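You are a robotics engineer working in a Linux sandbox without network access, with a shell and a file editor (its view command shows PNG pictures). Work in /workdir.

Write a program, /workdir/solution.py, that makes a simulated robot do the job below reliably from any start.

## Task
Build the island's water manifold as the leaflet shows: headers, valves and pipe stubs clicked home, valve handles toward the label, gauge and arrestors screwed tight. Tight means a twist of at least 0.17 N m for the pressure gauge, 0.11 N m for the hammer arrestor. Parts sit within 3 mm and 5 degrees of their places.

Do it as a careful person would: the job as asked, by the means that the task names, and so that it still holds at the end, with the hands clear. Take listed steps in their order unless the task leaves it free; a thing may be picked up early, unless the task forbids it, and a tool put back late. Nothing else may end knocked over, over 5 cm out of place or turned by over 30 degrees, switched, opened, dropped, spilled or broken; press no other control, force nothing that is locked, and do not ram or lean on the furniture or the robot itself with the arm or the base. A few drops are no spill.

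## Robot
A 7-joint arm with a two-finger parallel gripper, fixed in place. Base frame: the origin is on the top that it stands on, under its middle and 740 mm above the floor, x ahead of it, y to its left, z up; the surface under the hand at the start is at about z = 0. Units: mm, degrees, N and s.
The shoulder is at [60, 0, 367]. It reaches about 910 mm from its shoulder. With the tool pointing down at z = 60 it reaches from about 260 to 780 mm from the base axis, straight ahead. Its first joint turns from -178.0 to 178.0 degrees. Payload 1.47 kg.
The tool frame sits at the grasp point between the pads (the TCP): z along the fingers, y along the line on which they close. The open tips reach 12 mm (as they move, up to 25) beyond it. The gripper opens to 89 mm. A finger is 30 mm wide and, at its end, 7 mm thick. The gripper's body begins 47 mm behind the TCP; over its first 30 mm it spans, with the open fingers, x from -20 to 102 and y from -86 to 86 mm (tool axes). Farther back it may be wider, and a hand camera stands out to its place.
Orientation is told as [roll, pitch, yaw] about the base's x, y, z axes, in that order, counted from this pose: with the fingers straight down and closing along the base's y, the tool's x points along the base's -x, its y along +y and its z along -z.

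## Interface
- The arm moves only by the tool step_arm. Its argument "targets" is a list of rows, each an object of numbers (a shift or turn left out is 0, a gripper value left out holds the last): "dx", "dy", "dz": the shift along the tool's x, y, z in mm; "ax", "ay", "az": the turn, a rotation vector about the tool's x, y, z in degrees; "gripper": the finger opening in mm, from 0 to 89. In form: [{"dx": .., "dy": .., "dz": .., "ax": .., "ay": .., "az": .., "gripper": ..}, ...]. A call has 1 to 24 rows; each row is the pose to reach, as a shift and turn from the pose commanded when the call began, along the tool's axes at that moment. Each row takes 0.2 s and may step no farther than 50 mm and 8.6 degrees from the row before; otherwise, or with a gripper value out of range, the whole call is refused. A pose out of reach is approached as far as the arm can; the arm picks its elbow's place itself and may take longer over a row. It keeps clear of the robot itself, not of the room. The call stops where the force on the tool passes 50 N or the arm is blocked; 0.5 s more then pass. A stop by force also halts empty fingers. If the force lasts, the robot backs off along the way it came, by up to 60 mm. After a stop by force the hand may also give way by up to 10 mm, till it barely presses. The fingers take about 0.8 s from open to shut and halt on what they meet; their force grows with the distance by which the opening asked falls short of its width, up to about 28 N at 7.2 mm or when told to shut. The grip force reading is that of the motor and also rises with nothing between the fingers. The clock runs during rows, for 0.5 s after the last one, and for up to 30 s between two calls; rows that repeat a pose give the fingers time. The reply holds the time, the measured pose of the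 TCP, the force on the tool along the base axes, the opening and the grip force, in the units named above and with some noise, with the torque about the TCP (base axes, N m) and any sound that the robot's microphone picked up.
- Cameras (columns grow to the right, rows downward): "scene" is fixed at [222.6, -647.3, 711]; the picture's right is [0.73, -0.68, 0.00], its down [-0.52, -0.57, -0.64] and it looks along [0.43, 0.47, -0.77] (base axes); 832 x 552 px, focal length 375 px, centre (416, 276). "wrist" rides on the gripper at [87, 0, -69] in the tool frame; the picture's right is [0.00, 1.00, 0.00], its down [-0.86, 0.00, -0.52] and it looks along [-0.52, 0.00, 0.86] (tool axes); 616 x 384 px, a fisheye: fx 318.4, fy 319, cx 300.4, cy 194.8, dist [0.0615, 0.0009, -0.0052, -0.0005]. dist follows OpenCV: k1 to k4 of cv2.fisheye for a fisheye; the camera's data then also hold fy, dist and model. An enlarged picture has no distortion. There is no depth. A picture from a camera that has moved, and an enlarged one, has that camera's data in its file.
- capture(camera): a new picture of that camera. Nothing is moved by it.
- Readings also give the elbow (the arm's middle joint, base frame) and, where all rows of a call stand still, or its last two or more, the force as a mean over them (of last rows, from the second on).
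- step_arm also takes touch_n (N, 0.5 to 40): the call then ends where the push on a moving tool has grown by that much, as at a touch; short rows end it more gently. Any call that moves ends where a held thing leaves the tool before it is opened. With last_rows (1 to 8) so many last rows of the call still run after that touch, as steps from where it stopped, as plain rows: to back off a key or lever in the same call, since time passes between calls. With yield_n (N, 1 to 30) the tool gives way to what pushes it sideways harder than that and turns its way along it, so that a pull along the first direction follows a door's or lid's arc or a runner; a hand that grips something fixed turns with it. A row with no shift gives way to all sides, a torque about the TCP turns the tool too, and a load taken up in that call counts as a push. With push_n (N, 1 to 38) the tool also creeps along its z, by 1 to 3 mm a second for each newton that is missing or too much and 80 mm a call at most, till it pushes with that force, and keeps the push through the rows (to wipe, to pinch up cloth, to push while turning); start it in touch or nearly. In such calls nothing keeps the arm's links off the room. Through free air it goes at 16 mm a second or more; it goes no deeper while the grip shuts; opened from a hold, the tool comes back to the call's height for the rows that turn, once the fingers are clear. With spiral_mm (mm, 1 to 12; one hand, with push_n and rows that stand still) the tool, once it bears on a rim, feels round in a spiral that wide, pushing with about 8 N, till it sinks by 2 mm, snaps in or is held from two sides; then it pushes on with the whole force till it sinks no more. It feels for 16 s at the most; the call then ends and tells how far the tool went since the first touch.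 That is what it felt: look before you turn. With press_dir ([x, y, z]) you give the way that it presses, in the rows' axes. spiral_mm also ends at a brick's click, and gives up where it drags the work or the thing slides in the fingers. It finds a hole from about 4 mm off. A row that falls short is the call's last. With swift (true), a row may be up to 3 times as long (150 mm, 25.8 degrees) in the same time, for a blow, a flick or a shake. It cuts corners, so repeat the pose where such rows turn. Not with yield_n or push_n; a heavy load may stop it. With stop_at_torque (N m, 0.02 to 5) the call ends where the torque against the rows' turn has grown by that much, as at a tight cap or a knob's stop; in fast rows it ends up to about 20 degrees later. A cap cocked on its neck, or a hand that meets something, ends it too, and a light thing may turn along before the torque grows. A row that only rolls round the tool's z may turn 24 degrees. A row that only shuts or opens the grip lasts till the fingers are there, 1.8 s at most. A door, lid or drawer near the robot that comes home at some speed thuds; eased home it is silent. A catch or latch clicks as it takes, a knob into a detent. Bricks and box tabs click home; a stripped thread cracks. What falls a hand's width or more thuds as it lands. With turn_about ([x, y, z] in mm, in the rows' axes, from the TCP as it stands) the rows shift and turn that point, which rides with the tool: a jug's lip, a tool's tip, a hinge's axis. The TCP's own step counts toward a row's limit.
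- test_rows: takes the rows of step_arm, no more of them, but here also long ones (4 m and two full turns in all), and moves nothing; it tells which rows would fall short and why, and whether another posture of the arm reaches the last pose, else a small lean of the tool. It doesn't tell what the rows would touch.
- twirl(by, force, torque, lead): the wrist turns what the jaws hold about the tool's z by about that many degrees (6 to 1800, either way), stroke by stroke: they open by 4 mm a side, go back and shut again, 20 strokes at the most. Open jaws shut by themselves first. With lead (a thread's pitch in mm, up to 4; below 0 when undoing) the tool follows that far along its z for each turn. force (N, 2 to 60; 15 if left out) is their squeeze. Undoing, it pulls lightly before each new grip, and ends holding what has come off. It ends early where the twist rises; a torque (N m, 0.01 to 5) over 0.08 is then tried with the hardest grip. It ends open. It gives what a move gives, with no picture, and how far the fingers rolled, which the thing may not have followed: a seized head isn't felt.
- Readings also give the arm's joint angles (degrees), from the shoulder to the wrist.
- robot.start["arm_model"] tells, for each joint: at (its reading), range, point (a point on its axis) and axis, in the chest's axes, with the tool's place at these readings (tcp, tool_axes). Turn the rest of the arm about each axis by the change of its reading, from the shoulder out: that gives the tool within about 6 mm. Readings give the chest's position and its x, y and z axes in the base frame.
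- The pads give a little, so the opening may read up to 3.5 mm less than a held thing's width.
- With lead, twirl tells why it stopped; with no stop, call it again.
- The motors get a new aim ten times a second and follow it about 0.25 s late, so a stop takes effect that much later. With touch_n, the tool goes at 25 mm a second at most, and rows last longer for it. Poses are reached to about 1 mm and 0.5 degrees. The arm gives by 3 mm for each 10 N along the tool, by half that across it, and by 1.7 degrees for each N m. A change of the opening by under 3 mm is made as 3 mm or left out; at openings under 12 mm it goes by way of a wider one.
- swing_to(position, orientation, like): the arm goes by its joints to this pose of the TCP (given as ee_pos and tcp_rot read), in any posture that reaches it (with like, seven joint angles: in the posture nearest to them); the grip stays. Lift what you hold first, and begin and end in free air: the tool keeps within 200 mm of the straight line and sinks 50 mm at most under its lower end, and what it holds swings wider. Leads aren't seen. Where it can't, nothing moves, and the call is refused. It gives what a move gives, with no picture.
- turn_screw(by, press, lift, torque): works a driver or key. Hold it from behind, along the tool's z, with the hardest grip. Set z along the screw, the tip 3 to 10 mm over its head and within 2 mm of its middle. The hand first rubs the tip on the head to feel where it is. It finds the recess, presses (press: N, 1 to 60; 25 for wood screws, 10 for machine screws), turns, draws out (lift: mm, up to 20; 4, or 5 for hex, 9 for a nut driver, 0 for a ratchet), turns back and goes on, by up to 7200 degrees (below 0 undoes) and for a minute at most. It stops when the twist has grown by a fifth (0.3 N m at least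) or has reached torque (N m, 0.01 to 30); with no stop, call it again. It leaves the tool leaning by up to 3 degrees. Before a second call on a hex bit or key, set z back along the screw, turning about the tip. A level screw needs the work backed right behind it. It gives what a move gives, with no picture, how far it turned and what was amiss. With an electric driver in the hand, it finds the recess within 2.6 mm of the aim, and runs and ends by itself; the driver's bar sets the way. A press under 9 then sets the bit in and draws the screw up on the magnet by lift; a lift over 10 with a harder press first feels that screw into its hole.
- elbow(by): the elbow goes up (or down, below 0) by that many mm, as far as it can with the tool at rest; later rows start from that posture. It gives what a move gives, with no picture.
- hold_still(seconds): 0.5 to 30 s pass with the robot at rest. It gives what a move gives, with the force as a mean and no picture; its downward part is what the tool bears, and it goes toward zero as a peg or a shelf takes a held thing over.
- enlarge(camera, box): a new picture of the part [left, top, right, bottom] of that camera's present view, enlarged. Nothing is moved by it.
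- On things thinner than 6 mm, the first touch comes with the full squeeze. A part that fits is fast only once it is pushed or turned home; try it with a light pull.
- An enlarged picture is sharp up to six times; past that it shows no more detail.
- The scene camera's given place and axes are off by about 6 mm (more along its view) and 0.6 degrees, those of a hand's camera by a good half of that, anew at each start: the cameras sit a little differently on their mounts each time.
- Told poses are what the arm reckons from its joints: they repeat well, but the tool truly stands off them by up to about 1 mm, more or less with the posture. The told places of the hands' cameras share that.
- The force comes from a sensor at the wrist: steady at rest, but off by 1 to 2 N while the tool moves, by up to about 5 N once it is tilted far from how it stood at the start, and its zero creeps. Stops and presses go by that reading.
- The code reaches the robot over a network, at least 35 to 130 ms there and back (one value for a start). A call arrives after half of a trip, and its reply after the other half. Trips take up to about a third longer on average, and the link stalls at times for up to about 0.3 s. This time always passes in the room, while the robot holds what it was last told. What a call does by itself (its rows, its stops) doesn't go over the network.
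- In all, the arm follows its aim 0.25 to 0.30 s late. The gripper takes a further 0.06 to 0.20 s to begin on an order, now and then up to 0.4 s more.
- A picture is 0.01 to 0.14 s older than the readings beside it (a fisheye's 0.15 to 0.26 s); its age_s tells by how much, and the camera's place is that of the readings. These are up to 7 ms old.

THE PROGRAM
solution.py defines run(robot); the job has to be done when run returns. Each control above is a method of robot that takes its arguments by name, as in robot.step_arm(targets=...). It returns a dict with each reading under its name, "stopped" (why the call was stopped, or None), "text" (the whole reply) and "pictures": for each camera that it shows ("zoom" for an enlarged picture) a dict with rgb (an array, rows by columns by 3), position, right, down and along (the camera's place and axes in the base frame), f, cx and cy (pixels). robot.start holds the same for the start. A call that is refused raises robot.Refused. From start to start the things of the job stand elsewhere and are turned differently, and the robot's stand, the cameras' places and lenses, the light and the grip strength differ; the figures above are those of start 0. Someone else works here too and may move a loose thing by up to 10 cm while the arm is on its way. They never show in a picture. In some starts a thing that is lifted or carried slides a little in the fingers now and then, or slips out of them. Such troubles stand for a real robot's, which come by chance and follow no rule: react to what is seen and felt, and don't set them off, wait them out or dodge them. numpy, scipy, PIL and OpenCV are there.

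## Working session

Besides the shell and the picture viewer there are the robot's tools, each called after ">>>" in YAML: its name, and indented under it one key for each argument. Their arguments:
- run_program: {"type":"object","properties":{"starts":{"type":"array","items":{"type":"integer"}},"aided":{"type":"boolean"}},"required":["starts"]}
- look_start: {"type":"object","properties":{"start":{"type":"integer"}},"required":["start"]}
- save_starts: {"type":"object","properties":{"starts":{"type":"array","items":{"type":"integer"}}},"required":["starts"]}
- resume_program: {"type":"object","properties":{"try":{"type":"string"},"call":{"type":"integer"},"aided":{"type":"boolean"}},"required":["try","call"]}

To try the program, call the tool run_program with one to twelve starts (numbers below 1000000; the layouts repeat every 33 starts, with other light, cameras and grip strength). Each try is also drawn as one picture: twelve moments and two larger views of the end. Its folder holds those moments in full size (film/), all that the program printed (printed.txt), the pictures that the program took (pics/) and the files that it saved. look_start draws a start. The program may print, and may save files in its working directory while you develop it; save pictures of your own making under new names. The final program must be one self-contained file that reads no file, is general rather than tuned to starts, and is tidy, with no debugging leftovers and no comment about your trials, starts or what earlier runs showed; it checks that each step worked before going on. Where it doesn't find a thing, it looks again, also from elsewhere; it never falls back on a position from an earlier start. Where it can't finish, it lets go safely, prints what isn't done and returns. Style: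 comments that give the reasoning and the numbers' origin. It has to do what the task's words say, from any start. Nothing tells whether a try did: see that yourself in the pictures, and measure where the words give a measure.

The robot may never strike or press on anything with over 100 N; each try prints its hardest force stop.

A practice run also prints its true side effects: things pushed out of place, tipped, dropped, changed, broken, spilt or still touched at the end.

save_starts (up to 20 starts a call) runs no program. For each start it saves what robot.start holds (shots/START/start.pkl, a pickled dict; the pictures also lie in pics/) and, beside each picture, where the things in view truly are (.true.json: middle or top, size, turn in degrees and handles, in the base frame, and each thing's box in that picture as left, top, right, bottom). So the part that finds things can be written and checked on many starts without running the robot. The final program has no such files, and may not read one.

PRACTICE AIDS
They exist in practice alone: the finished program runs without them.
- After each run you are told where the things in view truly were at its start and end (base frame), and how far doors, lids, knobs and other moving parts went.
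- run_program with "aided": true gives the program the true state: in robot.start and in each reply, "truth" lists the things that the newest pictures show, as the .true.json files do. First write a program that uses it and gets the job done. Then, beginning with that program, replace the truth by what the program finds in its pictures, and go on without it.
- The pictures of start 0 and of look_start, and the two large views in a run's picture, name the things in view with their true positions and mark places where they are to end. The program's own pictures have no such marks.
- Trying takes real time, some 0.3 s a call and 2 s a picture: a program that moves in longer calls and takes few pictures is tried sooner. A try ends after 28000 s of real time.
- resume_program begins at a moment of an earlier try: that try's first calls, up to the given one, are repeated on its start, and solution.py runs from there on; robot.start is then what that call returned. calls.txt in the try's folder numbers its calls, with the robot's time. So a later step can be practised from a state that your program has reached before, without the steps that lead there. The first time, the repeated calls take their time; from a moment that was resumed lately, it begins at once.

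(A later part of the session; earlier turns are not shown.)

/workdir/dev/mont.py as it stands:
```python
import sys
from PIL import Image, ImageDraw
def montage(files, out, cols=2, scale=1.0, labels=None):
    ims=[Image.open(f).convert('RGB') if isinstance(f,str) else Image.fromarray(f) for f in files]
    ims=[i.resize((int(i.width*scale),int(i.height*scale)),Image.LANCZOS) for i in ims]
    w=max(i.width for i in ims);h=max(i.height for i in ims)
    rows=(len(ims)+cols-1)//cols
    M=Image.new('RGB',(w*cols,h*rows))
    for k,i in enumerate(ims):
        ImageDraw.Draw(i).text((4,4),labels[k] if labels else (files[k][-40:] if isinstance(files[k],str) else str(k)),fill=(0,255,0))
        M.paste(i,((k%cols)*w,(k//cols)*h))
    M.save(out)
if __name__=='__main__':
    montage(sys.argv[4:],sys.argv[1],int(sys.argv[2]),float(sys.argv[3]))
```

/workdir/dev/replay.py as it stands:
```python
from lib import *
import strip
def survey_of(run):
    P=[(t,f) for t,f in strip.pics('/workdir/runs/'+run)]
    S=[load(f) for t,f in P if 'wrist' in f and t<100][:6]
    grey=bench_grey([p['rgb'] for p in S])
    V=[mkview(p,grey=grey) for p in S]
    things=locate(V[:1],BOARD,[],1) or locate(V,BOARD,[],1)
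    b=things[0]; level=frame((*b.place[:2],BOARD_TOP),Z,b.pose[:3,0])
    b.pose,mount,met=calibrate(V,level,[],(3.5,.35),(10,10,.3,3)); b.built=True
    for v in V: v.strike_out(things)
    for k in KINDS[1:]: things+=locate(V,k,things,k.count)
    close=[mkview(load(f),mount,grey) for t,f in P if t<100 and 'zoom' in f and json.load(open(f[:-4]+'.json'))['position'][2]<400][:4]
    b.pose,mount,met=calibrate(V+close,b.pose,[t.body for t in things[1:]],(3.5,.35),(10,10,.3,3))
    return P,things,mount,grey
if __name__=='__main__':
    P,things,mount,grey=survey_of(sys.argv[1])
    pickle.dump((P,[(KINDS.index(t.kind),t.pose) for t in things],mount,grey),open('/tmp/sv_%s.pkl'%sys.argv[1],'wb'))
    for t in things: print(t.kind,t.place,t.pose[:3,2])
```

```bash
cd /workdir && cat src/35_search.py | sed -n 1,392p
```

```text
# ---------------------------------------------------------------------------------------------
# Finding things
# ---------------------------------------------------------------------------------------------

PAIRS = 64  # of probes for each thing: enough for its smallest patch of colour to get a few
BENCH = (680, 500)  # what lies farther than this from the board's middle is off the bench
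# Support and likeness add up to 1.3 or more for a thing in plain view, and under 1 for look-alikes.
SURE, LIKELY = 1.25, 1.05


@functools.cache
def probes(kind, rest, lean):
    """Pairs of points, one on a material and one just off it, as a slanting look would see them.

    lean is the look's slope in quarters. Returns the materials' numbers and points in the kind's
    own frame: first all inner ones, then all outer ones.
    """
    look = inverse(kind.rests[rest]) @ frame((0, 0, 0), (lean[0] / 4, lean[1] / 4, -1), X)
    corners = carry(inverse(look), kind.corners)
    gap = max(3.5, kind.radius / 18)
    step = np.sqrt(np.ptp(corners[:, 0]) * np.ptp(corners[:, 1])) / 40
    low, high = corners.min(0) - gap - 3 * step, corners.max(0) + gap + 3 * step
    grid = np.stack(np.meshgrid(np.arange(low[0], high[0], step), np.arange(low[1], high[1], step),
                                [low[2]], indexing="ij"), -1)[:, :, 0]
    depth, piece = first_hit([(kind.solids, inverse(look))], grid.reshape(-1, 3), Z[None])
    seen = np.array([solid.colour for solid in kind.solids] + [""])[piece].reshape(grid.shape[:2])
    groups = []
    for number, material in enumerate(MATERIALS):
        if (seen == material).sum() < 6:
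            continue
        inset, nearest = distance_transform_edt(seen == material, return_indices=True)
        inner = np.argwhere((inset >= min(gap / 2 / step + 0.5, 0.7 * inset.max()))
                            & (inset <= 2 * gap / step))
        rim = nearest[:, inner[:, 0], inner[:, 1]].T
        outer = np.rint(rim + unit(rim - inner) * (gap / step - 0.5)).astype(int)
        keep = seen[tuple(outer.T)] != material
        level = depth.reshape(seen.shape)[tuple(inner.T)][:, None] * Z
        groups.append(np.column_stack([np.full(len(inner), number), grid[tuple(inner.T)] + level,
                                       grid[tuple(outer.T)] + level])[keep])
    # Small patches tell much for their size, so each material counts by the root of its area.
    shares = np.concatenate([np.full(len(group), max(1, len(group)) ** -0.5) for group in groups])
    chosen = np.vstack(groups)[np.random.default_rng(0).choice(len(shares), PAIRS, p=shares / shares.sum())]
    return np.tile(chosen[:, 0].astype(int), 2), carry(look, np.vstack([chosen[:, 1:4], chosen[:, 4:]]))


def probe_pixels(view, kind, T):
    """The materials and pixels of the probes for a thing at this pose."""
    rest = int(np.argmax([R[2, :3] @ T[2, :3] for R in kind.rests]))
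    ray = kind.rests[rest][:3, :3] @ T[:3, :3].T @ (T[:3, 3] - view.eye)
    lean = np.clip(np.rint(4 * ray[:2] / max(-ray[2], 1)), -6, 6)
    materials, points = probes(kind, rest, tuple(lean))
    return materials, view.pixels(carry(T, points))


def contrasts(maps, materials, pixels):
    """For each pair: how much more the inner pixel shows the material. NaN where one is hidden."""
    at = np.clip(np.rint(pixels).astype(int), 0, np.array(maps.shape[:0:-1]) - 1)
    values = maps[materials, at[..., 1], at[..., 0]]
    return np.clip(values[..., :PAIRS] - values[..., PAIRS:], 0, 1)


def likeness(views, kind, T):
    """How well (0 to 1) the views show the thing there, and how much of it the best one takes in."""
    totals, weights, best = np.zeros(len(MATERIALS)), np.full(len(MATERIALS), 1e-9), 0.0
    for view in views:
        materials, pixels = probe_pixels(view, kind, T)
        values = contrasts(view.maps, materials, pixels)
        seen = np.isfinite(values)
        nearness = (400 / np.linalg.norm(T[:3, 3] - view.eye)) ** 4
        np.add.at(totals, materials[:PAIRS][seen], nearness * values[seen])
        np.add.at(weights, materials[:PAIRS][seen], nearness)
        best = max(best, seen.mean())
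    # A look-alike mostly lacks one of the materials, so the weakest of the main ones counts extra.
    weakest = (totals / weights)[weights > 0.12 * weights.sum()].min()
    return 0.7 * totals.sum() / weights.sum() + 0.3 * weakest, best


def sweep(view, kind, rest, level, free):
    """Tries a resting thing at all free pixels and turns. Returns the best (score, pose) pairs."""
    R = kind.rests[rest]
    above = carry(R, kind.solids[0].middle) + 400 * Z
    key = kind.solids[first_hit([(kind.solids, R)], above, -Z[None])[1][0]]
    key = kind.solids[0] if key.colour == "plain" else key
    anchor = carry(R, key.middle)
    size = kind.radius * view.focal[0] / view.eye[2]  # in pixels
    stride = max(2, int(size / 28))
    shown = view.maps[MATERIALS.index(key.colour)]
    shown = np.nan_to_num(shown, nan=np.nanmedian(shown))
    if key.colour in ("white", "black"):
        shown = shown - cv2.blur(shown, (int(4 * size),) * 2)
    free = free & (cv2.dilate(shown, np.ones((5, 5))) > 0.4)  # spread over glare and print
    seeds = np.argwhere(free[::stride, ::stride])[:, ::-1] * stride
    step = np.clip(500 / kind.radius, 4, 12)
    yaws = [0] if kind.round and abs(R[2, 2]) > 0.99 else np.arange(0, 360, step)
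    turned = [turn(Z, yaw) @ shifted(R, -anchor) for yaw in yaws]
    tiles = seeds // (20 * min(stride, 3)) @ [1, 1000]
    found = []
    for tile in np.unique(tiles):
        own = seeds[tiles == tile]
        place = view.on_level(own.mean(0), level + anchor[2])
        materials, pixels = zip(*[probe_pixels(view, kind, shifted(T, place)) for T in turned])
        values = contrasts(view.maps, np.array(materials), pixels + (own - own.mean(0))[:, None, None])
        scores = np.nan_to_num(values, nan=0.2).mean(-1)
        places = view.on_level(own, level + anchor[2])
        for _ in range(2):
            seed, yaw = np.unravel_index(scores.argmax(), scores.shape)
            found.append((scores[seed, yaw], shifted(turned[yaw], places[seed])))
            scores[np.linalg.norm(places - places[seed], axis=1) < 20] = 0
    # The bar is low, so that things in shadow or half hidden stay in; the fit decides on them.
    return [entry for entry in found if entry[0] > 0.27]


def sweep_leaflet(views, board):
    """The best (score, pose) pairs for the leaflet, which faces the work from behind the board.

    It is too large for one view and too printed for the probes, but its sheet has a pale margin.
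    """
    sheet = LEAFLET.solids[0].corners[[0, 4, 6, 2]]
    sides = np.roll(sheet, -1, 0) - sheet
    rim = (sheet + np.linspace(0.04, 0.96, PAIRS // 4)[:, None, None] * sides).reshape(-1, 3)
    inward = np.tile(7 * unit(np.roll(sides, -1, 0)), (PAIRS // 4, 1))
    places = carry(board, list(itertools.product(range(-240, 241, 10), range(120, 341, 10), [-BOARD_TOP])))
    found = []
    for yaw in azimuth(board[:3, 0]) + np.arange(-30, 31, 2):
        points = places[:, None] + carry(turn(Z, yaw), np.vstack([rim + inward, rim - inward]))
        pale = [contrasts(view.maps, MATERIALS.index("white"), view.pixels(points)) for view in views]
        scores = np.nansum(pale, (0, 2))
        found += [(scores[k] / PAIRS, pose(places[k]) @ turn(Z, yaw)) for k in scores.argsort()[-5:]]
    return found


def resting_freedoms(kind, T, slack=1.0):
    """A thing slides and turns on its surface; slack lets it go farther, lean or lie higher."""
    middle = T[:3, 3]
    lean = slack * 60 / kind.radius
    freedoms = [(X, None, 5 * slack), (Y, None, 5 * slack), (Z, None, slack * 40 / kind.radius),
                (Z, middle, 10), (X, middle, lean), (Y, middle, lean)]
    return freedoms + ([(T[:3, 2], middle, 8 * slack)] if kind.name == "valve" else [])


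def propped_fits(views, kind, T, level, others):
    """(pose, support) pairs for a small part that lies about as at T, but with one side up on something.

    On the board's edge, 18 mm high, the parts slope by 10 to 40 degrees; a fit follows some 6 of them.
    """
    def propped(T, tolerance):
        """Whether it stands on the level, and touches something else higher up without cutting into it."""
        points = carry(T, kind.points)
        raised = points[points[:, 2] > level + 1.5 * tolerance]
        gap = min([solid.outside(carry(inverse(at), raised)).min() for solids, at in others for solid in solids],
                  default=np.inf)
        return max(abs(gap), abs(points[:, 2].min() - level)) < tolerance

    sides = range(0, 360, 60) if abs(T[2, 2]) > 0.5 else azimuth(T[:3, 2]) + np.array([90, 270])
    sight = views[0].eye - T[:3, 3]  # raised along this line, it keeps its place in the picture
    for side, slope in itertools.product(sides, (12, 24, 36)):
        start = turn(heading(side), slope, T[:3, 3]) @ T
        start = shifted(start, sight / sight[2] * (level - carry(start, kind.corners)[:, 2].min()))
        if propped(start, 9):
            fitted, met = fit(views, kind.solids, start, resting_freedoms(kind, start, 3), 7, others)
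            if propped(fitted, 3.5):
                yield fitted, met


def stray_patches(views, colour, known):
    """The places of patches of this colour that belong to no known thing, each from where two lines of sight cross."""
    explained = [([solid for solid in thing.kind.solids if solid.colour == colour], thing.pose) for thing in known]
    sights, crossings, places = [], [], []
    for view in views:
        stray = np.uint8((colour_share(colour, view.smooth) > 0.5) & ~view.covered(explained))
        _, _, stats, middles = cv2.connectedComponentsWithStats(cv2.morphologyEx(stray, cv2.MORPH_OPEN, np.ones((4, 4))))
        sizes = np.linalg.norm(view.on_level(middles, 0) - view.eye, axis=1) / view.focal[0]  # of a pixel
        areas = stats[:, cv2.CC_STAT_AREA] * sizes ** 2
        # A collar shows 600 square mm from above, and up to three times that from aslant and close by.
        sights += [(view.eye, ray) for ray in view.rays(middles[(areas > 200) & (areas < 3000)])]
    for (eye, ray), (other_eye, other_ray) in itertools.combinations(sights, 2):
        spread = np.linalg.norm(np.cross(ray, other_ray))
        depths = np.linalg.lstsq(np.column_stack([ray, -other_ray]), other_eye - eye, rcond=None)[0]
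        here, there = eye + ray * depths[0], other_eye + other_ray * depths[1]
        # A patch's middle is good to some 5 mm, which at 8 degrees between the lines is 35 mm of depth.
        if spread > 0.14 and np.linalg.norm(here - there) < 12 and -20 < here[2] < 150:
            crossings.append(((np.linalg.norm(here - there) + 5) / spread, (here + there) / 2))
    for _, place in sorted(crossings, key=lambda entry: entry[0]):
        if all(np.linalg.norm(place - old) > 40 for old in places):
            places.append(place)
    return places


def collar_fits(views, kind, known):
    """(pose, support) pairs for a header in any pose, as when it lies across other things: its collars give its axis."""
    first, last = np.array(CLIPS[kind.colour]) - HEADER_MIDDLE[kind.colour]
    for one, other in itertools.permutations(stray_patches(views, kind.colour, known), 2):
        if abs(np.linalg.norm(other - one) - (last - first)) > 20:
            continue
        middle, along = (one + other) / 2, unit(other - one)
        T = frame(middle, Z - along * along[2], along) @ pose(-X * (first + last) / 2)
        seeing, others = best_views(views, kind, T, 3), neighbours(known, kind, T)
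        swaying = [(axis, point, 10) for axis in T[:3, 1:3].T for point in (None, middle)]
        note("  collars", kind, one, other)  #DBG
        T = fit(seeing, kind.solids[:1], T, swaying, 12, others)[0]  # the bare tube looks the same at any roll
        rolled = sorted((T @ turn(X, roll) for roll in range(0, 360, 10)),
                        key=lambda start: -rim_length(seeing, kind.solids, start, others))
        for start in rolled[:4]:
            yield fit(seeing, kind.solids, start, swaying + [(along, None, 10), (along, middle, 10)], 7, others)


class Thing:
    """A thing that has been seen. Once built in, it is no longer free to be anywhere else."""

    def __init__(self, kind, T, built=False, fallen=False):
        self.kind, self.pose, self.built = kind, T, built
        self.fallen = fallen  # it may then rest in any way
        self.clicked, self.presses = False, 0
        self.mishaps = 0  # each one changes the next choice of grasp and of view

    @property
    def body(self):
        return self.kind.solids, self.pose

    @property
    def place(self):
        return self.pose[:3, 3]

    @property
    def points(self):
        return carry(self.pose, self.kind.points)

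    @property
    def raised(self):
        """Whether its middle is higher than it would be, turned about like this, on the bare bench."""
        return self.place[2] > at_rest(self.kind, self.pose, 0)[2, 3] + 5

    def gap(self, points):
        """How far each point lies outside the thing."""
        own = carry(inverse(self.pose), points)
        return np.min([solid.outside(own) for solid in self.kind.solids], axis=0)


def neighbours(things, kind, T):
    """The bodies that are near enough to hide a part of a thing at this pose."""
    return [thing.body for thing in things
            if np.linalg.norm(thing.place - T[:3, 3]) < thing.kind.radius + kind.radius + 60
            or thing.kind is LEAFLET]


def overlap(one, other):
    """Whether a piece of one lies in the other. Stubs do stand in their holder."""
    cores = carry(one.pose, [solid.middle for solid in one.kind.solids])
    return other.gap(cores).min() < 1 and (one.kind.name, other.kind) != ("stub", PIPE_HOLDER)


def alike(kind, A, B):
    """Whether two poses show the same thing lying the same way."""
    here, there = (carry(T, [solid.middle for solid in kind.solids]) for T in (A, B))
    apart = np.linalg.norm(here[:, None] - there, axis=2).min(1).max()
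    rises = np.abs([A[2, 2], B[2, 2]]) if kind.two_ended else [A[2, 2], B[2, 2]]
    return apart < max(10, kind.radius / 8) and np.ptp(rises) < 0.3


def best_views(views, kind, T, count):
    def worth(view):
        return likeness([view], kind, T)[1] ** 2 * view.focal[0] / np.linalg.norm(T[:3, 3] - view.eye)
    return sorted(views, key=worth, reverse=True)[:count]


def possible(kind, T, known):
    """Whether a thing can lie there: on the bench; a stub at its holder's height just where that stands."""
    def within(other_kind, half_sizes):
        return [(np.abs(carry(inverse(thing.pose), T[:3, 3])[:2]) < half_sizes).all()
                for thing in known if thing.kind is other_kind]

    raised = any(abs(T[2, 3] - level - kind.rests[0][2, 3]) < 4 for level in (0, BOARD_TOP))
    fits_holder = kind.name != "stub" or all(inside == raised for inside in within(PIPE_HOLDER, (125, 25)))
    return fits_holder and all(within(BOARD, BENCH))


def brass_on_dial(views, T):
    """Whether brass shows where a gauge at this pose has its dial: its back, stem and all, can pass for that."""
    dial = carry(T, [Z * 25.5 + heading(side) * radius for side in range(0, 360, 20) for radius in (4, 9, 14, 19)])
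    pixels = [(view, view.pixels(dial)) for view in views if (view.eye - dial[0]) @ T[:3, 2] > 0]
    shares = [colour_share("brass", view.colours(at)) * view.shows(at) for view, at in pixels]
    note("  brass on dial", T[:3, 3], [round(s.mean(), 2) for s in shares], to="fits.txt")  #DBG
    return bool(shares) and np.mean(shares) > 0.05


def locate(views, kind, known, wanted, least=LIKELY, phantoms=()):
    """Finds up to so many more things of this kind. The views have the known ones struck out.

    Phantoms are things that a close look has not borne out; a find like them counts for less.
    """
    boards = [thing for thing in known if thing.kind is BOARD]
    fallen = any(phantom.kind is kind for phantom in phantoms)
    checked = []

    def swept(rests):
        if kind is LEAFLET:
            yield from sweep_leaflet(views, boards[0].pose)
            return
        for view in views:
            on_board = view.covered([board.body for board in boards])
            for rest in rests:
                yield from sweep(view, kind, rest, 0, view.unexplained & ~on_board)
                yield from sweep(view, kind, rest, BOARD_TOP, view.unexplained & on_board)

    def enter(T, met):
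        like, seen = likeness(views, kind, T)
        doubt = 0.12 * sum(phantom.kind is kind and alike(kind, T, phantom.pose) for phantom in phantoms)
        doubt -= 0.2 * (kind is LEAFLET)  # its print takes this much from its likeness
        if kind is GAUGE:
            # A piece of it is just light beside dark, as any edge is; so three quarters have to show.
            doubt += (met + like) * ramp(seen, 0.75, 0) + brass_on_dial(best_views(views, kind, T, 2), T)
        checked.append((met + like - doubt, Thing(kind, T, fallen=fallen)))
        note(kind, "candidate", T[:3, 3], T[:3, 2], round(met, 2), round(like, 2), round(checked[-1][0], 2))  #DBG

    def check(rests):
        candidates = [entry for entry in swept(rests) if possible(kind, entry[1], known)]
        candidates.sort(key=lambda entry: -entry[0] - likeness(views, kind, entry[1])[0])
        tried = []
        for _, T in candidates:
            if any(overlap(Thing(kind, T), thing) for thing in known) or any(alike(kind, T, old) for old in tried):
                continue
            enter(*fit(best_views(views, kind, T, 3), kind.solids, T, resting_freedoms(kind, T),
                       max(6, kind.radius / 12), neighbours(known, kind, T)))
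            tried.append(T)
            if len(tried) >= (wanted + 2 if len(best(SURE)) == wanted else 3 * wanted + 6):
                break

    def best(least):
        chosen = []
        for merit, thing in sorted(checked, key=lambda entry: -entry[0]):
            if merit > least and not any(overlap(thing, other) for other in chosen):
                chosen.append(thing)
        return chosen[:wanted]

    check(range(kind.usual))
    if (fallen or len(best(LIKELY)) < wanted) and len(kind.rests) > kind.usual:
        check(range(kind.usual, len(kind.rests)))
    if fallen and kind.name in HOLDS and len(best(SURE)) < wanted:
        for _, thing in sorted(checked, key=lambda entry: -entry[0])[:wanted + 5]:
            T, level = thing.pose, BOARD_TOP * over_board(boards[0].pose, thing.place)
            for entry in propped_fits(best_views(views, kind, T, 3), kind, T, level, neighbours(known, kind, T)):
                enter(*entry)
    if kind.name == "header" and (fallen or not best(LIKELY)):
        # Where it lies over known things its colours are struck out, so the support stands in for the likeness.
        checked += [(2 * met, Thing(kind, T, fallen=True)) for T, met in collar_fits(views, kind, known)]
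        note("  merits", sorted((round(m, 2) for m, _ in checked), reverse=True)[:8])  #DBG
    found = best(least)
    for view in views:
        view.strike_out(found)
    return found


def in_view(view, thing, others):
    """The share of a thing that a view takes in, with nothing else in front of it."""
    points = thing.points[::len(thing.kind.points) // 80]
    depths = np.linalg.norm(points - view.eye, axis=1)
    nearer = first_hit(others + view.hiders, view.eye, unit(points - view.eye))[0] < depths - 2
    return (view.shows(view.pixels(points)) & ~nearer).mean()


def at_rest(kind, T, level):
    """The pose nearest to T in which the thing rests on a surface at this height."""
    def unlike(rest):
        tipped = abs(rest[2, 2] - T[2, 2]) if kind.round else angle_between(rest[2, :3], T[2, :3]) / 57
        return tipped + abs(level + rest[2, 3] - T[2, 3]) / 100

    rest = min(kind.rests + [rest @ END_OVER_END for rest in kind.rests if kind.two_ended], key=unlike)
    lengthwise = 2 if abs(rest[2, 2]) < 0.9 else 0
    yaw = azimuth(T[:3, lengthwise]) - azimuth(rest[:3, lengthwise])
    return pose((*T[:2, 3], level)) @ turn(Z, yaw) @ rest


def rim_length(views, solids, T, others, lenient=False):
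    """How much of the outline the views show. Unlike the share, it doesn't favour a pose that hides much."""
    return sum(Outline(view, solids, T, others, lenient).search(1.5).matched(T) for view in views)


def seek_handle(views, kind, T, freedoms, others):
    """A valve's pose, with the handle sought by itself: it is small beside the body, and may point anywhere."""
    body, handle = kind.solids[:3], kind.solids[3:]
    T = fit(views, body, T, freedoms, 6, others + [(handle, T)])[0]
    spins = range(0, 360, 5 if abs(T[2, 2]) > 0.9 else 180)
    poses = [T @ turn(Z, spin) if abs(T[2, 2]) > 0.9 else turn(Z, spin, T[:3, 3]) @ T for spin in spins]
    lengths = [rim_length(views, handle, turned, others + [(body, T)], True) for turned in poses]
    # Where the handle is hidden, chance decides; so it takes a clear gain to overrule what was thought.
    return poses[np.argmax(lengths) if max(lengths) > 1.1 * lengths[0] + 8 else 0]


def refit(views, thing, others, level):
    """A loose thing's pose and support: resting on this level, unless it clearly leans on something."""
```

```bash
cd /workdir && cat src/70_bench.py
```

```text
# ---------------------------------------------------------------------------------------------
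# Keeping track of the things on the bench, and moving them
# ---------------------------------------------------------------------------------------------

CONFIRMED = 0.5  # the share of its outline that has to show where a thing is thought to be
OVER_ALL = 300  # the leaflet, the tallest thing, is 265 mm high
# Six looks from 520 mm cover the bench; in the board's frame.
SURVEY = [(-400, -110), (-400, 230), (0, 230), (400, 230), (400, -110), (0, 0)]


class Bench:
    """What is known of the bench, and the handling of its parts."""

    def __init__(self, robot):
        self.arm = Arm(robot)
        self.things = []
        self.held, self.hold = None, None  # the part in the fingers, and its pose in the tool's frame
        self.traces = []  # the places at which things were lost from sight
        self.phantoms = []  # and those things
        self.scene_usable = True

    @property
    def board(self):
        return self.things[0].pose

    def others(self, thing):
        return [other for other in self.things if other is not thing]

    def space(self, without=None):
        """The obstacles. Till the leaflet has been found, the arm stays above its height."""
        seen = any(thing.kind is LEAFLET for thing in self.things)
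        return Space(self.others(without or self.held), 0 if seen else OVER_ALL)

    def missing(self, kind):
        return kind.count - sum(thing.kind is kind for thing in self.things)

    def travel(self, joints, opening=89):
        """Swings to a posture. Empty fingers go no wider than the opening for which there is room there."""
        arm = self.arm
        opening = max(20, min(opening, arm.width))
        if not self.held and abs(arm.width - opening) > 3:
            arm.grip(opening)
        load = carry(self.hold, self.held.kind.points[::4]) if self.held else np.zeros((0, 3))
        route = self.space().route(arm.joints, joints, arm.width, load)
        if route is None:
            raise NoWay("no clear way for the arm")
        arm.follow(route, self.held is not None)

    def go_and_look(self, point, distance, radius=None, **wishes):
        """A view of a point from above; of all round it, unless a radius is given."""
        arm, space = self.arm, self.space()
        for further in (0, 70, 150):
            for joints in itertools.islice(space.lookouts(point, distance + further, arm.joints, **wishes), 2):
                with contextlib.suppress(NoWay):
                    self.travel(joints)
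                    if arm.width < 85:
                        arm.grip(89)
                    if self.phantoms and not radius: return keep_look(self, arm.look())  #DBG
                    return arm.look(point, radius) if radius else arm.look()
        raise Setback("no place to look from")

    # ----- finding things -----

    def survey(self, height):
        """Finds the board, calibrates the camera on it, and finds all the rest, looking from this height."""
        arm, views, self.things = self.arm, [], []
        arm.shift(Z * max(0, OVER_ALL + 60 - arm.tool[2, 3]))
        arm.raise_elbow()
        # A glimpse of the board's corner can pass for the whole, the wrong way round, with a merit of 1.2.
        for bearing, least in ((0, 1.35), (-35, 1.35), (35, LIKELY)):
            views.append(self.go_and_look(heading(bearing) * 340, height, roll=bearing - 90))
            views = self.balanced(arm.wrist, views)
            self.things = locate(views, BOARD, [], 1, least)
            if self.things:
                break
        else:
            raise Setback("the board is nowhere to be seen")
        # With the hand this high, the fixed camera has a free view of the board.
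        afar = [arm.look_from_afar(carry(self.board, X * x), radius)
                for x, radius in ((0, 380), (-100, 150), (100, 150))]
        views = self.balanced(arm.wrist, views + list(self.views_of_bench(SURVEY[:-1], height)))
        self.adjust_wrist_camera(views)
        for view in views:
            view.strike_out(self.things)
        self.add_missing(views)
        if self.missing(LEAFLET):
            raise Setback("the leaflet, which the arm has to keep clear of, is nowhere to be seen")
        # Only close views from several sides tell the camera's place from its turn.
        along, close = azimuth(self.board[:3, 0]), []
        for side, roll in ((0, 90), (90, 0), (180, 270), (90, 180)):
            with contextlib.suppress(Setback):  # any of them can be done without
                close.append(self.go_and_look(self.board[:3, 3], 260, 200, bearing=along + side, roll=along + roll))
        self.adjust_wrist_camera(views + close)
        self.review(views + close, self.things)
        self.adjust_scene_camera(self.balanced(arm.scene, afar))
        self.restock(KINDS)
        note("board", self.board[:3, 3], azimuth(self.board[:3, 0]), "grey", (arm.wrist.grey * 100).round(), (arm.scene.grey * 100).round())  #DBG
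        pickle.dump([(KINDS.index(t.kind), t.pose) for t in self.things], open("things.pkl", "wb"))  #DBG

    def views_of_bench(self, places, height=520):
        places = [carry(self.board, (*place, -BOARD_TOP)) for place in places]
        if np.linalg.norm(places[-1] - self.arm.tool[:3, 3]) < np.linalg.norm(places[0] - self.arm.tool[:3, 3]):
            places.reverse()
        for place in places:
            with contextlib.suppress(Setback):  # the other looks overlap this one
                yield self.go_and_look(place, height, roll=azimuth(place - SHOULDER) - 90)

    @staticmethod
    def balanced(camera, views):
        """The same views with the colour cast that they show taken out."""
        camera.grey = bench_grey([view.picture["rgb"] for view in views[:1 if camera.name == "scene" else None]])
        out = [camera.view(view.picture, view.carrier, view.hiders) for view in views]  #DBG
        for a, b in zip(out, views): a.state = b.state  #DBG
        return out  #DBG
        return [camera.view(view.picture, view.carrier, view.hiders) for view in views]

    def adjust_wrist_camera(self, views):
        """Its seat is off by some 3.5 mm and 0.35 degrees; the bench is level and near z = 0."""
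        board = self.things[0]
        level = frame((*board.place[:2], BOARD_TOP), Z, board.pose[:3, 0])
        board.pose, self.arm.wrist.mount, met = calibrate(
            views, level, [thing.body for thing in self.others(board)], (3.5, 0.35), (10, 10, 0.3, 3))
        note("calibrated", met, self.arm.wrist.mount[:3, 3], rotation_vector(self.arm.wrist.mount) * 10, board.place)  #DBG
        board.built = True
        if met < CONFIRMED:
            raise Setback("the board does not show clearly")

    def adjust_scene_camera(self, views):
        """Its seat is off by some 6 mm and 0.6 degrees; the board's place is known by now."""
        others = [thing.body for thing in self.things[1:]]
        # From afar that is as much as a clip's width, and the board's edges pass for each other;
        # so its patches of colour are matched first.
        shifts = [views[0].pose[:3, :2] @ shift for shift in itertools.product(range(-40, 41, 4), repeat=2)]
        shift = max(shifts, key=lambda shift: likeness(views, BOARD, shifted(self.board, -shift))[0])
        _, self.arm.scene.mount, met = calibrate(views, self.board, others, (8, 0.6), [0.01] * 4, shift)
        note("scene", met, self.arm.scene.mount[:3, 3], rotation_vector(self.arm.scene.mount) * 10)  #DBG
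        record("scene", self.arm, views, BOARD, self.board, others, self.board, met)  #DBG
        self.scene_usable = met > 0.7  # a sound fit has 0.8 and more, one on the wrong edges under 0.6

    def add_missing(self, views, least=LIKELY):
        for kind in KINDS:
            if self.missing(kind):
                found = locate(views, kind, self.things, self.missing(kind), least, self.phantoms)
                note("found", kind, len(found), "of", self.missing(kind), *[t.place.round() for t in found])  #DBG
                self.things += found

    def level(self, thing):
        """The height of what lies under a loose thing: the board or the bench."""
        return BOARD_TOP if over_board(self.board, thing.place) else 0

    def confirm(self, views, thing):
        """Refines a loose thing's pose. False if it should show in the views but doesn't, None if hidden."""
        others = neighbours(self.others(thing), thing.kind, thing.pose)
        shares = [in_view(view, thing, others) for view in views]
        ranked = sorted(zip(shares, views),
                        key=lambda entry: np.linalg.norm(entry[1].eye - thing.place) / (entry[0] + 0.01))
        useful = [view for share, view in ranked if share > 0.35][:3]
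        if not useful:
            return None
        T, met = refit(useful, thing, others, self.level(thing))
        note("  confirm", thing.kind, thing.place, met, max(shares), off(thing.pose, T), to="fits.txt")  #DBG
        record("confirm", self.arm, useful, thing.kind, thing.pose, others, T, met)  #DBG
        # The gauge's dark case hardly shows on a dark bench. Where a thing is gone, 0.2 shows at most.
        if met >= (0.3 if thing.kind is GAUGE else CONFIRMED):
            thing.pose = T
            return True
        return False if max(shares) > 0.6 else None

    def forget(self, thing):
        note("lost sight of", thing.kind, thing.place)  #DBG
        self.things.remove(thing)
        self.phantoms.append(thing)
        self.traces.append(thing.place * (1, 1, 0))

    def review(self, views, things):
        """Brings these things up to date, and forgets those that are no longer where they were."""
        for thing in [thing for thing in things if not thing.built]:
            if self.confirm(views, thing) is False and thing.kind is not LEAFLET:
                self.forget(thing)

    def restock(self, kinds):
        """Looks for things of these kinds that are missing: where they were lost, then all over."""
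        def looks():
            while self.traces:
                place = self.traces.pop()
                yield self.go_and_look(place, 380)
                yield self.go_and_look(place, 300, bearing=azimuth(place - SHOULDER) + 100)
            yield from self.views_of_bench(SURVEY)

        views, more = [], looks()
        while any(self.missing(kind) for kind in kinds):
            view = next(more, None)
            if view is None:
                # What is left may lie in shadow: take a poorer match, to be checked from close by.
                self.add_missing(views, 0.9)
                break
            self.review([view], [thing for thing in self.things if np.linalg.norm(thing.place - view.eye) < 560])
            view.strike_out(self.things)
            views.append(view)
            self.add_missing(views[-2:], LIKELY if len(views) > 1 else SURE)  # one view leaves the depth open
        self.traces.clear()

    def inspect(self, thing):
        """Looks over a part and its surroundings. Returns the view."""
        # How a fallen part slopes shows only in a second look: from the side, and after each trouble from another.
        side = azimuth(thing.place - SHOULDER) + 130 * (thing.mishaps + len(self.phantoms))
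        views = [self.go_and_look(thing.place, 180 + thing.kind.radius, bearing=bearing)
                 for bearing in ([side, None] if thing.fallen else [None])]
        reach = 140 + thing.kind.radius  # of the hand, round the part's middle
        self.review(views, [other for other in self.things
                            if np.linalg.norm(other.place - thing.place) < reach + other.kind.radius])
        if self.traces:
            raise Setback("something is no longer where it was")
        return views[-1]

    # ----- taking and setting down -----

    def pick(self, thing, grasp, stance, overview):
        """Takes a part and lifts it clear."""
        arm, planned = self.arm, thing.pose
        # The camera looks through between the fingers.
        roomy = stance.opening < 50 and self.space(thing).hand_cost(stance.above, 50, 0 * Z) == 0
        self.travel(stance.joints, 50 if roomy else stance.opening)
        view = arm.look(thing.place, thing.kind.radius + 25)
        if self.confirm([view], thing) is False:
            self.forget(thing)
            raise Setback(f"the {thing.kind} is no longer where it was")
        alone = thing.pose
        if np.linalg.norm(alone[:3, 3] - planned[:3, 3]) < 3:
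            self.confirm([view, overview], thing)
        note("  pick", thing.kind, thing.place, "alone", off(planned, alone), "both", off(planned, thing.pose))  #DBG
        # The plan moves with the part over the bench, but keeps its height and its slant.
        lengthwise = 2 if abs(planned[2, 2]) < 0.9 else 0
        yaw = 0 if thing.kind.round and lengthwise == 0 else (
            azimuth(thing.pose[:3, lengthwise]) - azimuth(planned[:3, lengthwise]) + 180) % 360 - 180
        shift = (thing.place - planned[:3, 3]) * (1, 1, 0)
        # More than this the open fingers don't have to spare; a steep part's yaw matters less.
        if np.linalg.norm(shift) > 5 or abs(yaw) * np.linalg.norm(planned[:2, lengthwise]) > 6:
            raise Setback(f"the {thing.kind} has shifted")
        thing.pose = pose(shift) @ turn(Z, yaw, planned[:3, 3]) @ planned
        T = thing.pose @ grasp.pose
        exit_shifts = self.space(thing).way_out(thing, T, grasp.width)
        if exit_shifts is None:
            raise Setback(f"the {thing.kind} is stuck under the robot's plate")
        arm.grip(stance.opening)
        arm.settle(shifted(T, stance.way * 32))
        arm.move(T, 2.5, touch_n=5)
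        if arm.miss(T) > 3:
            raise Setback(f"the fingers met something on their way to the {thing.kind}")
        aim = carry(inverse(arm.tool), T[:3, 3])
        arm.grip(0)
        note("  gripped", arm.width, "of", grasp.width, "aim", aim, "F", arm.force, "tilt", angle_between(T[:3, 2], -Z), "open", stance.opening)  #DBG
        # The pads give, so the opening may read up to 3.5 mm under the part's width.
        if not grasp.width - 4 < arm.width < grasp.width + 2:
            if arm.empty:
                self.forget(thing)
            arm.grip(stance.opening)
            raise Setback(f"the fingers did not close on the {thing.kind}")
        # Closing has drawn the part into the middle between the fingers.
        self.held, self.hold = thing, pose(aim * (1, 0, 1)) @ inverse(grasp.pose)
        lean = inverse(thing.pose) @ alone
        if thing.kind.name == "header" and abs(rotation_vector(lean)[0]) > 5:  # its roll shows best from close by
            self.hold = self.hold @ lean
        for shift in exit_shifts:
            arm.move(shifted(T, shift), 4, touch_n=15)
        arm.move(shifted(T, sum(exit_shifts[-1:]) + Z * 30), 5, touch_n=20)
        if arm.stopped and not arm.empty:
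            arm.move(T, 3, touch_n=5)
            self.let_go(stance)
            raise Setback(f"the {thing.kind} does not come free")
        self.still_held()
        arm.move(shifted(T, sum(exit_shifts[-1:]) * (1 - Z) + stance.way * LIFT), 20)

    def still_held(self):
        if self.arm.empty:
            raise Setback("the part slipped out of the fingers")

    def sight(self, base, point):
        """How far a fixed thing lies off its supposed place near this point, as the hand now sees it.

        The arm's reckoning is off by up to 1 mm, and differently in each posture.
        """
        self.held.pose = self.arm.tool @ self.hold
        view = self.arm.look(point, np.clip(0.6 * base.kind.radius, 45, 200))
        others = neighbours(self.others(base), base.kind, base.pose)
        freedoms = [(X, None, 1.2), (Y, None, 1.2), (Z, None, 0.3)]
        fitted, met = fit([view], base.kind.solids, base.pose, freedoms, 4, others)
        note("  sight", base.kind, met, off(base.pose, fitted))  #DBG
        record("sight", self.arm, [view], base.kind, base.pose, others, fitted, met)  #DBG
        return (fitted - base.pose)[:3, 3] * (met > CONFIRMED)

    def check_hold(self, drift, at_seat):
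        """Measures how the part sits in the fingers, in which it may have slid or tipped.

        drift is how far the seat lies off its supposed place, by the arm's present reckoning.
        """
        self.still_held()
        arm, kind = self.arm, self.held.kind
        middle = carry(arm.tool, self.hold[:3, 3])
        views = [arm.look(middle, min(kind.radius + 12, 110))]
        _N[1] = _N[2]  #DBG
        if self.scene_usable and at_seat:  # it was calibrated on the board, and is 5 mm off elsewhere
            views.append(arm.look_from_afar(middle, kind.radius + 20))
            views[1].pose = shifted(views[1].pose, drift)
        _N[2] = (_N[1] or []) + (_N[2] or []); _N[3] = drift  #DBG
        T = arm.tool @ self.hold
        others = neighbours(self.others(self.held), kind, T)
        fitted = refit_held(views, kind, T, arm.width, others)
        record("hold", arm, views, kind, T, others, fitted, 0)  #DBG
        if fitted is None:
            raise Setback(f"the {kind} can't be made out in the fingers")
        self.hold = inverse(arm.tool) @ fitted

    def bring(self, goals, height, base):
        """Carries the held part to this height over the best goal, which lies on the base, if any.

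        Returns that goal, the stance, and the pose of the tool that takes the part there.
        """
        width, drift = self.arm.width, np.zeros(3)
        for looked in (False, True):
            self.still_held()
            put = self.space().put(Grasp(inverse(self.hold), round(width), 0), goals, self.arm.joints)
            if put is None:
                raise Setback(f"the {self.held.kind} can't be put there as it is held")
            _, goal, stance = put
            if self.arm.miss(stance.above) > 60 + LIFT * looked:
                self.travel(stance.joints)
                looked = False
            if not looked:
                self.arm.settle(shifted(stance.tool, Z * height))
                if base:
                    drift = self.sight(base, goal[:3, 3] - Z * (30 + 20 * (base.kind.name == "valve")))
                self.check_hold(drift, base is not None)
            # The goal stays unless the part has slid so far that another is better.
            goals = [(cost - 2 * (T is goal), T) for cost, T in goals]
        return goal, stance, shifted(goal, drift) @ inverse(self.hold)

    def let_go(self, stance):
        """Opens the fingers and draws the hand back."""
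        self.held.pose = self.arm.tool @ self.hold
        self.held = None
        self.arm.grip(stance.opening)
        self.arm.shift(stance.way * 20, 4, touch_n=12)
        self.arm.shift(stance.way * (LIFT - 20), 15, touch_n=12)

    def set_down(self, goals):
        """Sets the held part down on the bench, gently, at one of these goals."""
        thing = self.held
        # If it has slid in the grip, the fingers may reach the bench first; it then drops the last bit.
        goals = [(cost + drop / 2, shifted(T, Z * drop)) for cost, T in goals for drop in (0, 3, 9)]
        _, stance, T = self.bring(goals, 35, None)
        self.arm.settle(shifted(T, Z * 20))
        self.arm.move(shifted(T, -Z * 1.5), 2, touch_n=4)
        note("  set down", thing.kind, T[:3, 3], "short by", self.arm.tool[2, 3] - T[2, 3], self.arm.force)  #DBG
        self.let_go(stance)
        thing.pose = at_rest(thing.kind, thing.pose, 0)

    def give_up_held(self):
        """The held part has left the fingers; it is to be looked for from here."""
        self.held.pose = self.arm.tool @ self.hold
        self.forget(self.held)
        self.held = None

    def recover(self):
        """After a setback: frees the hand of what it holds, and gets it clear."""
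        arm = self.arm
        if self.held and arm.empty:
            self.give_up_held()
        if self.held:
            try:
                # A part that sticks in its seat comes out, or slides from the fingers, within 45 N.
                clear = shifted(arm.aim, Z * 40)
                for _ in range(3):
                    if arm.miss(clear) > 3:
                        arm.move(clear, 5, touch_n=15)
                space = self.space()
                self.set_down([(0, T) for spot in space.free_spots(arm.tool[:3, 3])
                               for T in space.perches(self.held.kind, spot)])
            except (Setback, arm.robot.Refused):
                note("  recover:", traceback.format_exc().splitlines()[-1])  #DBG
                # With no better place in reach, it is lowered till it touches what is under it.
                if not arm.empty:
                    arm.shift(-Z * arm.tool[2, 3], 3, touch_n=4)
                    arm.grip(arm.width + 10)
                self.give_up_held()
        if arm.tool[2, 3] < 200:
            arm.shift(unit(Z - arm.tool[:3, 1] * arm.tool[2, 1]) * min(LIFT, 200 - arm.tool[2, 3]), 6, touch_n=15)
```

```bash
cd /workdir && cat dev/lib.py dev/replay7.py dev/edit.py; ls runs | tail -8; ls runs/074*
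```

```text
import sys,glob,json,pickle,os
sys.path.insert(0,'/workdir/dev')
import numpy as np
from PIL import Image
from mont import montage
np.set_printoptions(precision=2,suppress=True,linewidth=170)
for _f in sorted(glob.glob('/workdir/src/*.py')):
    exec(compile(open(_f).read(),_f,'exec'))
def load(path):
    path=path[:-4] if path.endswith('.png') else path
    d=json.load(open(path+'.json')); d['rgb']=np.array(Image.open(path+'.png').convert('RGB'))
    if 'dist' in d: d['dist']=np.array(d['dist'])
    return d
def fixpose(f): return pose(f[:3],Rotation.from_rotvec(f[3:6],degrees=True).as_matrix())
def draw(view,things,im=None,scale=1,reach=1.5,colour=None):
    if im is None: im=cv2.resize(np.uint8(np.clip(view.rgb,0,255)),None,fx=scale,fy=scale,interpolation=cv2.INTER_CUBIC)
    for solids,T in things:
        o=Outline(view,solids,T).search(reach)
        if not len(o.points): continue
        good=(o.strength>.5)&(abs(o.misfit(T))<np.maximum(.8,1.3/o.scale))
        for p,g in zip((o.expected+.5)*scale-.5,good): cv2.circle(im,(int(p[0]*8),int(p[1]*8)),8 if view.bend is None else 4,colour or ((0,255,0) if g else (255,0,255)),-1,cv2.LINE_AA,3)
    return im
def ortho(s,O,U,V,ur,vr,sc,grid=10):
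    u=np.arange(ur[0],ur[1],1/sc);v=np.arange(vr[1],vr[0],-1/sc)
    P=np.array(O)+u[None,:,None]*np.array(U)+v[:,None,None]*np.array(V)
    m=s.pixels(P).astype(np.float32); im=np.uint8(np.clip(cv2.remap(s.rgb,m[...,0],m[...,1],cv2.INTER_CUBIC),0,255))
    if grid:
        o=im.copy()
        for g in np.arange(np.ceil(ur[0]/grid)*grid,ur[1],grid): x=int(round((g-ur[0])*sc)); cv2.line(o,(x,0),(x,len(v)),(0,255,0),1)
        for g in np.arange(np.ceil(vr[0]/grid)*grid,vr[1],grid): y=int(round((vr[1]-g)*sc)); cv2.line(o,(0,y),(len(u),y),(0,255,0),1)
        im=cv2.addWeighted(im,.7,o,.3,0); k=max(1,int(np.ceil(35/(grid*sc))))*grid
        for g in np.arange(np.ceil(ur[0]/k)*k,ur[1],k): cv2.putText(im,f'{g:.0f}',(int((g-ur[0])*sc)+1,len(v)-3),0,.4,(255,255,0))
        for g in np.arange(np.ceil(vr[0]/k)*k,vr[1],k): cv2.putText(im,f'{g:.0f}',(1,int((vr[1]-g)*sc)-1),0,.4,(255,255,0))
    return im
def shapefit(views,build,par,place,pp,doubts=None,reaches=(4,3,2,1.5,1.5),mountfree=False,log=True):
    """fit shape parameters (dict) and pose parameters (array; place(pp)->T, may set view poses)"""
    from scipy.optimize import least_squares
    keys=list(par); x0=np.r_[[par[k] for k in keys],pp]; x=x0.copy(); n=len(keys)
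    for r in reaches:
        S=build(dict(zip(keys,x[:n]))); T=place(x[n:])
        os_=[Outline(v,S,T).search(r) for v in views]
        C=np.vstack([s.corners for s in S]); D=[]
        for i in range(n):
            y=x[:n].copy(); y[i]+=.01; D.append((np.vstack([s.corners for s in build(dict(zip(keys,y)))])-C)/.01)
        D=np.array(D); own=np.concatenate([[i]*len(s.corners) for i,s in enumerate(S)]); col=np.array([S[i].colour for i in own])
        M=[]
        for o in os_:
            m=np.zeros((n,len(o.points),3))
            for j,p in enumerate(o.points):
                best=(9,)
                for i,s in enumerate(S):
                    if s.colour!=o.palette[j] or abs((s.planes[:,:3]@p+s.planes[:,3]).max())>.05: continue
                    idx=np.where(own==i)[0]; d=C[idx]-p; L=np.linalg.norm(d,axis=1)+1e-9; c=(d/L[:,None])@(d/L[:,None]).T
                    a,b=np.unravel_index(c.argmin(),c.shape)
                    if c[a,b]<best[0]: best=(c[a,b],idx[a],idx[b],L[b]/(L[a]+L[b]))
                if len(best)>1: m[:,j]=D[:,best[1]]*best[3]+D[:,best[2]]*(1-best[3])
            M.append(m)
        base=[o.points.copy() for o in os_]; xb=x.copy()
        def res(y):
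            T=place(y[n:]); out=[]
            for o,b,m in zip(os_,base,M):
                o.points=b+np.tensordot(y[:n]-xb[:n],m,1); out.append(o.misfit(T)*np.sqrt(o.weights*o.strength*np.minimum(1,o.scale/2)))
            return np.concatenate(out+[(y-x0)*.03])
        s=least_squares(res,x,loss='cauchy',f_scale=r/6); x=s.x
    print({k:round(float(v),2) for k,v in zip(keys,x[:n])},x[n:],'support',round(support(os_,place(x[n:])),2),'med',np.median(abs(s.fun[s.fun!=0])).round(3))
    return build(dict(zip(keys,x[:n]))),place(x[n:]),x[n:]
def truth(s):
    out={}
    for c in ('scene','wrist'):
        d=json.load(open(f'/workdir/shots/{s%33}/pics/000_{c}.true.json'))
        for t in d['things']: out[(t['name'],tuple(t['centre']))]=t
    return list(out.values())
def survey_pics(run): return [load(f) for f in sorted(glob.glob(f'/workdir/runs/{run}/pics/*_wrist.png'))[1:7]]
MOUNT=pose([87,0,-69],np.c_[[0,1,0],[-.856,0,-.517],[-.517,0,.856]])
def mkview(p,mount=np.eye(4),grey=np.ones(3),w=88,tool=None):
    if tool is None:
        told=pose(p['position'],Rotation.from_matrix(np.c_[p['right'],p['down'],p['along']]).as_matrix()); tool=told@inverse(MOUNT)
    return View(p,tool,mount,grey,[(finger_shapes(w),tool),(STAND,np.eye(4))])
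COL={'blue':(60,110,255),'red':(230,40,40),'copper':(200,110,60),'brass':(220,190,60),'wood':(190,160,110),'white':(240,240,240),'black':(20,20,20),'plain':(150,150,150)}
def topdown(things,extra=(),x=(-150,850),y=(-900,800),sc=0.45,title=''):
    im=np.full((int((x[1]-x[0])*sc),int((y[1]-y[0])*sc),3),100,np.uint8)
    S=[(s.colour,carry(T,s.corners)) for solids,T in [t.body for t in things]+[(STAND[:3],np.eye(4))]+list(extra) for s in solids]
    for c,P in sorted(S,key=lambda e:e[1][:,2].max()):
        h=cv2.convexHull(np.int32(np.c_[(y[1]-P[:,1]),(x[1]-P[:,0])]*sc*16)); cv2.fillConvexPoly(im,h,COL[c],cv2.LINE_AA,4)
    cv2.putText(im,title,(5,15),0,.5,(255,255,0)); return im
def rested(t):
    if t.kind is not BOARD:
        R=max(t.kind.rests,key=lambda R:R[2,:3]@t.pose[2,:3]); a=np.argmin(abs(R[2,:3])); t.pose=pose([*t.place[:2],0])@turn(Z,azimuth(t.pose[:3,a])-azimuth(R[:3,a]))@R
    return t
def layout(r): return [rested(Thing(KINDS[i],T)) for i,T in pickle.load(open(f'/tmp/k{r}.pkl','rb'))]
def records(run):
    out=[]; f=open(f'/workdir/runs/{run}/fits.pkl','rb')
    while True:
        try: out.append(pickle.load(f))
        except EOFError: return out
@functools.cache
def _index(run): return [(p[:-5],json.load(open(p))) for p in sorted(glob.glob(f'/workdir/runs/{run}/pics/*.json')) if 'true' not in p]
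def views_of(run,r):
    V=[]
    for pos,along,f,chk,carrier,(cam,tool,w,q) in r['views']:
        C=[e[0] for e in _index(run) if np.linalg.norm(np.array(e[1]['position'])-pos)<.15 and abs(e[1]['f']-f)<.2 and np.abs(np.array(e[1]['along'])-along).max()<2e-4]
        for p in C:
            d=load(p)
            if int(d['rgb'][::16,::16].sum())==chk: break
        if cam=='wrist': H=[(finger_shapes(w)+HAND_BODY[:1],tool),(STAND,np.eye(4))]
        else:
            _,fa,wr=forward(q)[:,0]; H=[(finger_shapes(w)+HAND_BODY,tool),(FOREARM_SHAPE,fa),(WRIST_SHAPE,wr),(STAND,np.eye(4))]
        V.append(View(d,carrier,*r['cams'][cam],H)); V[-1].name=os.path.basename(p)
        if cam=='scene' and r['tag']=='hold' and r.get('drift') is not None: V[-1].pose=shifted(V[-1].pose,r['drift'])
    return V
TN={'header':'header','valve':'valve','stub':'stub','arrestor':'arrestor','gauge':'gauge'}
def true_of(r):
    k=KINDS[r['kind']]; C=[t for t in r['truth'] or [] if k.name in t['name']]
    return min(C,key=lambda t:np.linalg.norm(t['centre']-r['T'][:3,3])) if C else None
def box_middle(k,T): return carry(T,(k.corners.min(0)+k.corners.max(0))/2)
def others_of(r): return [(KINDS[i].solids,T) for i,T in r['others']]
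def overlay(view,solids,T,others=(),reach=1.5):
    im=np.uint8(np.clip(view.rgb,0,255)).copy(); o=Outline(view,solids,T,others).search(reach)
    if len(o.points):
        good=(o.strength>.5)&(abs(o.misfit(T))<np.maximum(.8,1.3/o.scale))
        for p,g in zip(o.expected,good): cv2.circle(im,(int(p[0]*8),int(p[1]*8)),12 if view.bend is None else 5,(0,255,0) if g else (255,0,255),-1,cv2.LINE_AA,3)
    return im
def states(run): return sorted((float(os.path.basename(f)[6:-4]),f) for f in glob.glob(f'/workdir/runs/{run}/state_*.pkl'))
def state(run,t):
    d=pickle.load(open([f for a,f in states(run) if a<=t][-1],'rb')); things=[]
    for i,T,b,c in d['things']: things.append(Thing(KINDS[i],T,b)); things[-1].clicked=c
    return things
def looks(run):
    out=[]; f=open(f'/workdir/runs/{run}/looks.pkl','rb')
    while True:
        try: out.append(pickle.load(f))
        except EOFError: return out
def look_view(r): return View(dict(r['picture'],rgb=cv2.imdecode(r['png'],1)),r['tool'],r['mount'],r['grey'],[(finger_shapes(round(r['width']))+HAND_BODY[:1],r['tool']),(STAND,np.eye(4))])
def unpack(ts): return [Thing(KINDS[i],T,b,f) for i,T,b,f in ts]
def sheet(ims,cols=3,out='/tmp/s.png'):
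    h=max(i.shape[0] for i in ims); w=max(i.shape[1] for i in ims); M=np.zeros((h*-(-len(ims)//cols),w*cols,3),np.uint8)
    for k,i in enumerate(ims): M[k//cols*h:k//cols*h+i.shape[0],k%cols*w:k%cols*w+i.shape[1]]=i
    Image.fromarray(M).save(out)
from replay import *
import lib
run=sys.argv[1]; L=[]
def note(*a,**k):
    if a[0] is GAUGE: L.append((a[-1],a[2].round(),a[3][2].round(1)))
lib.note=note
P,things,mount,grey=survey_of(run)
s=int(run.split('start')[1]); T=[t['centre'] for t in truth(s) if t['name']=='pressure gauge']
g=[t for t in things if t.kind is GAUGE]; L.sort(key=lambda e:-e[0])
print(run,len(things),'err',[(t.place-T[0]).round() for t in g] if T else g and g[0].place,[(float(m),float(z)) for m,p,z in L[:3]])
def sub(f,a,b):
    f='/workdir/src/'+f; s=open(f).read(); assert s.count(a)==1,(f,s.count(a),a); open(f,'w').write(s.replace(a,b))
def between(f,a,b,new):
    """replace from the start of a up to (not including) b"""
    f='/workdir/src/'+f; s=open(f).read(); assert s.count(a)==1,(f,s.count(a),a); i=s.index(a); j=s.index(b,i+1) if b else len(s); open(f,'w').write(s[:i]+new+s[j:])
072_start503291
072_start587603
072_start669127
072_start748919
072_start832261
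072_start917453
073_start832261
074_start832261
calls.txt
film
film.png
fits.pkl
fits.txt
log.txt
looks.pkl
pics
printed.txt
solution.py
state_1018.2.pkl
state_1069.5.pkl
state_1128.5.pkl
state_1255.0.pkl
state_1397.3.pkl
state_1490.4.pkl
state_918.1.pkl
things.pkl
trace.txt
```

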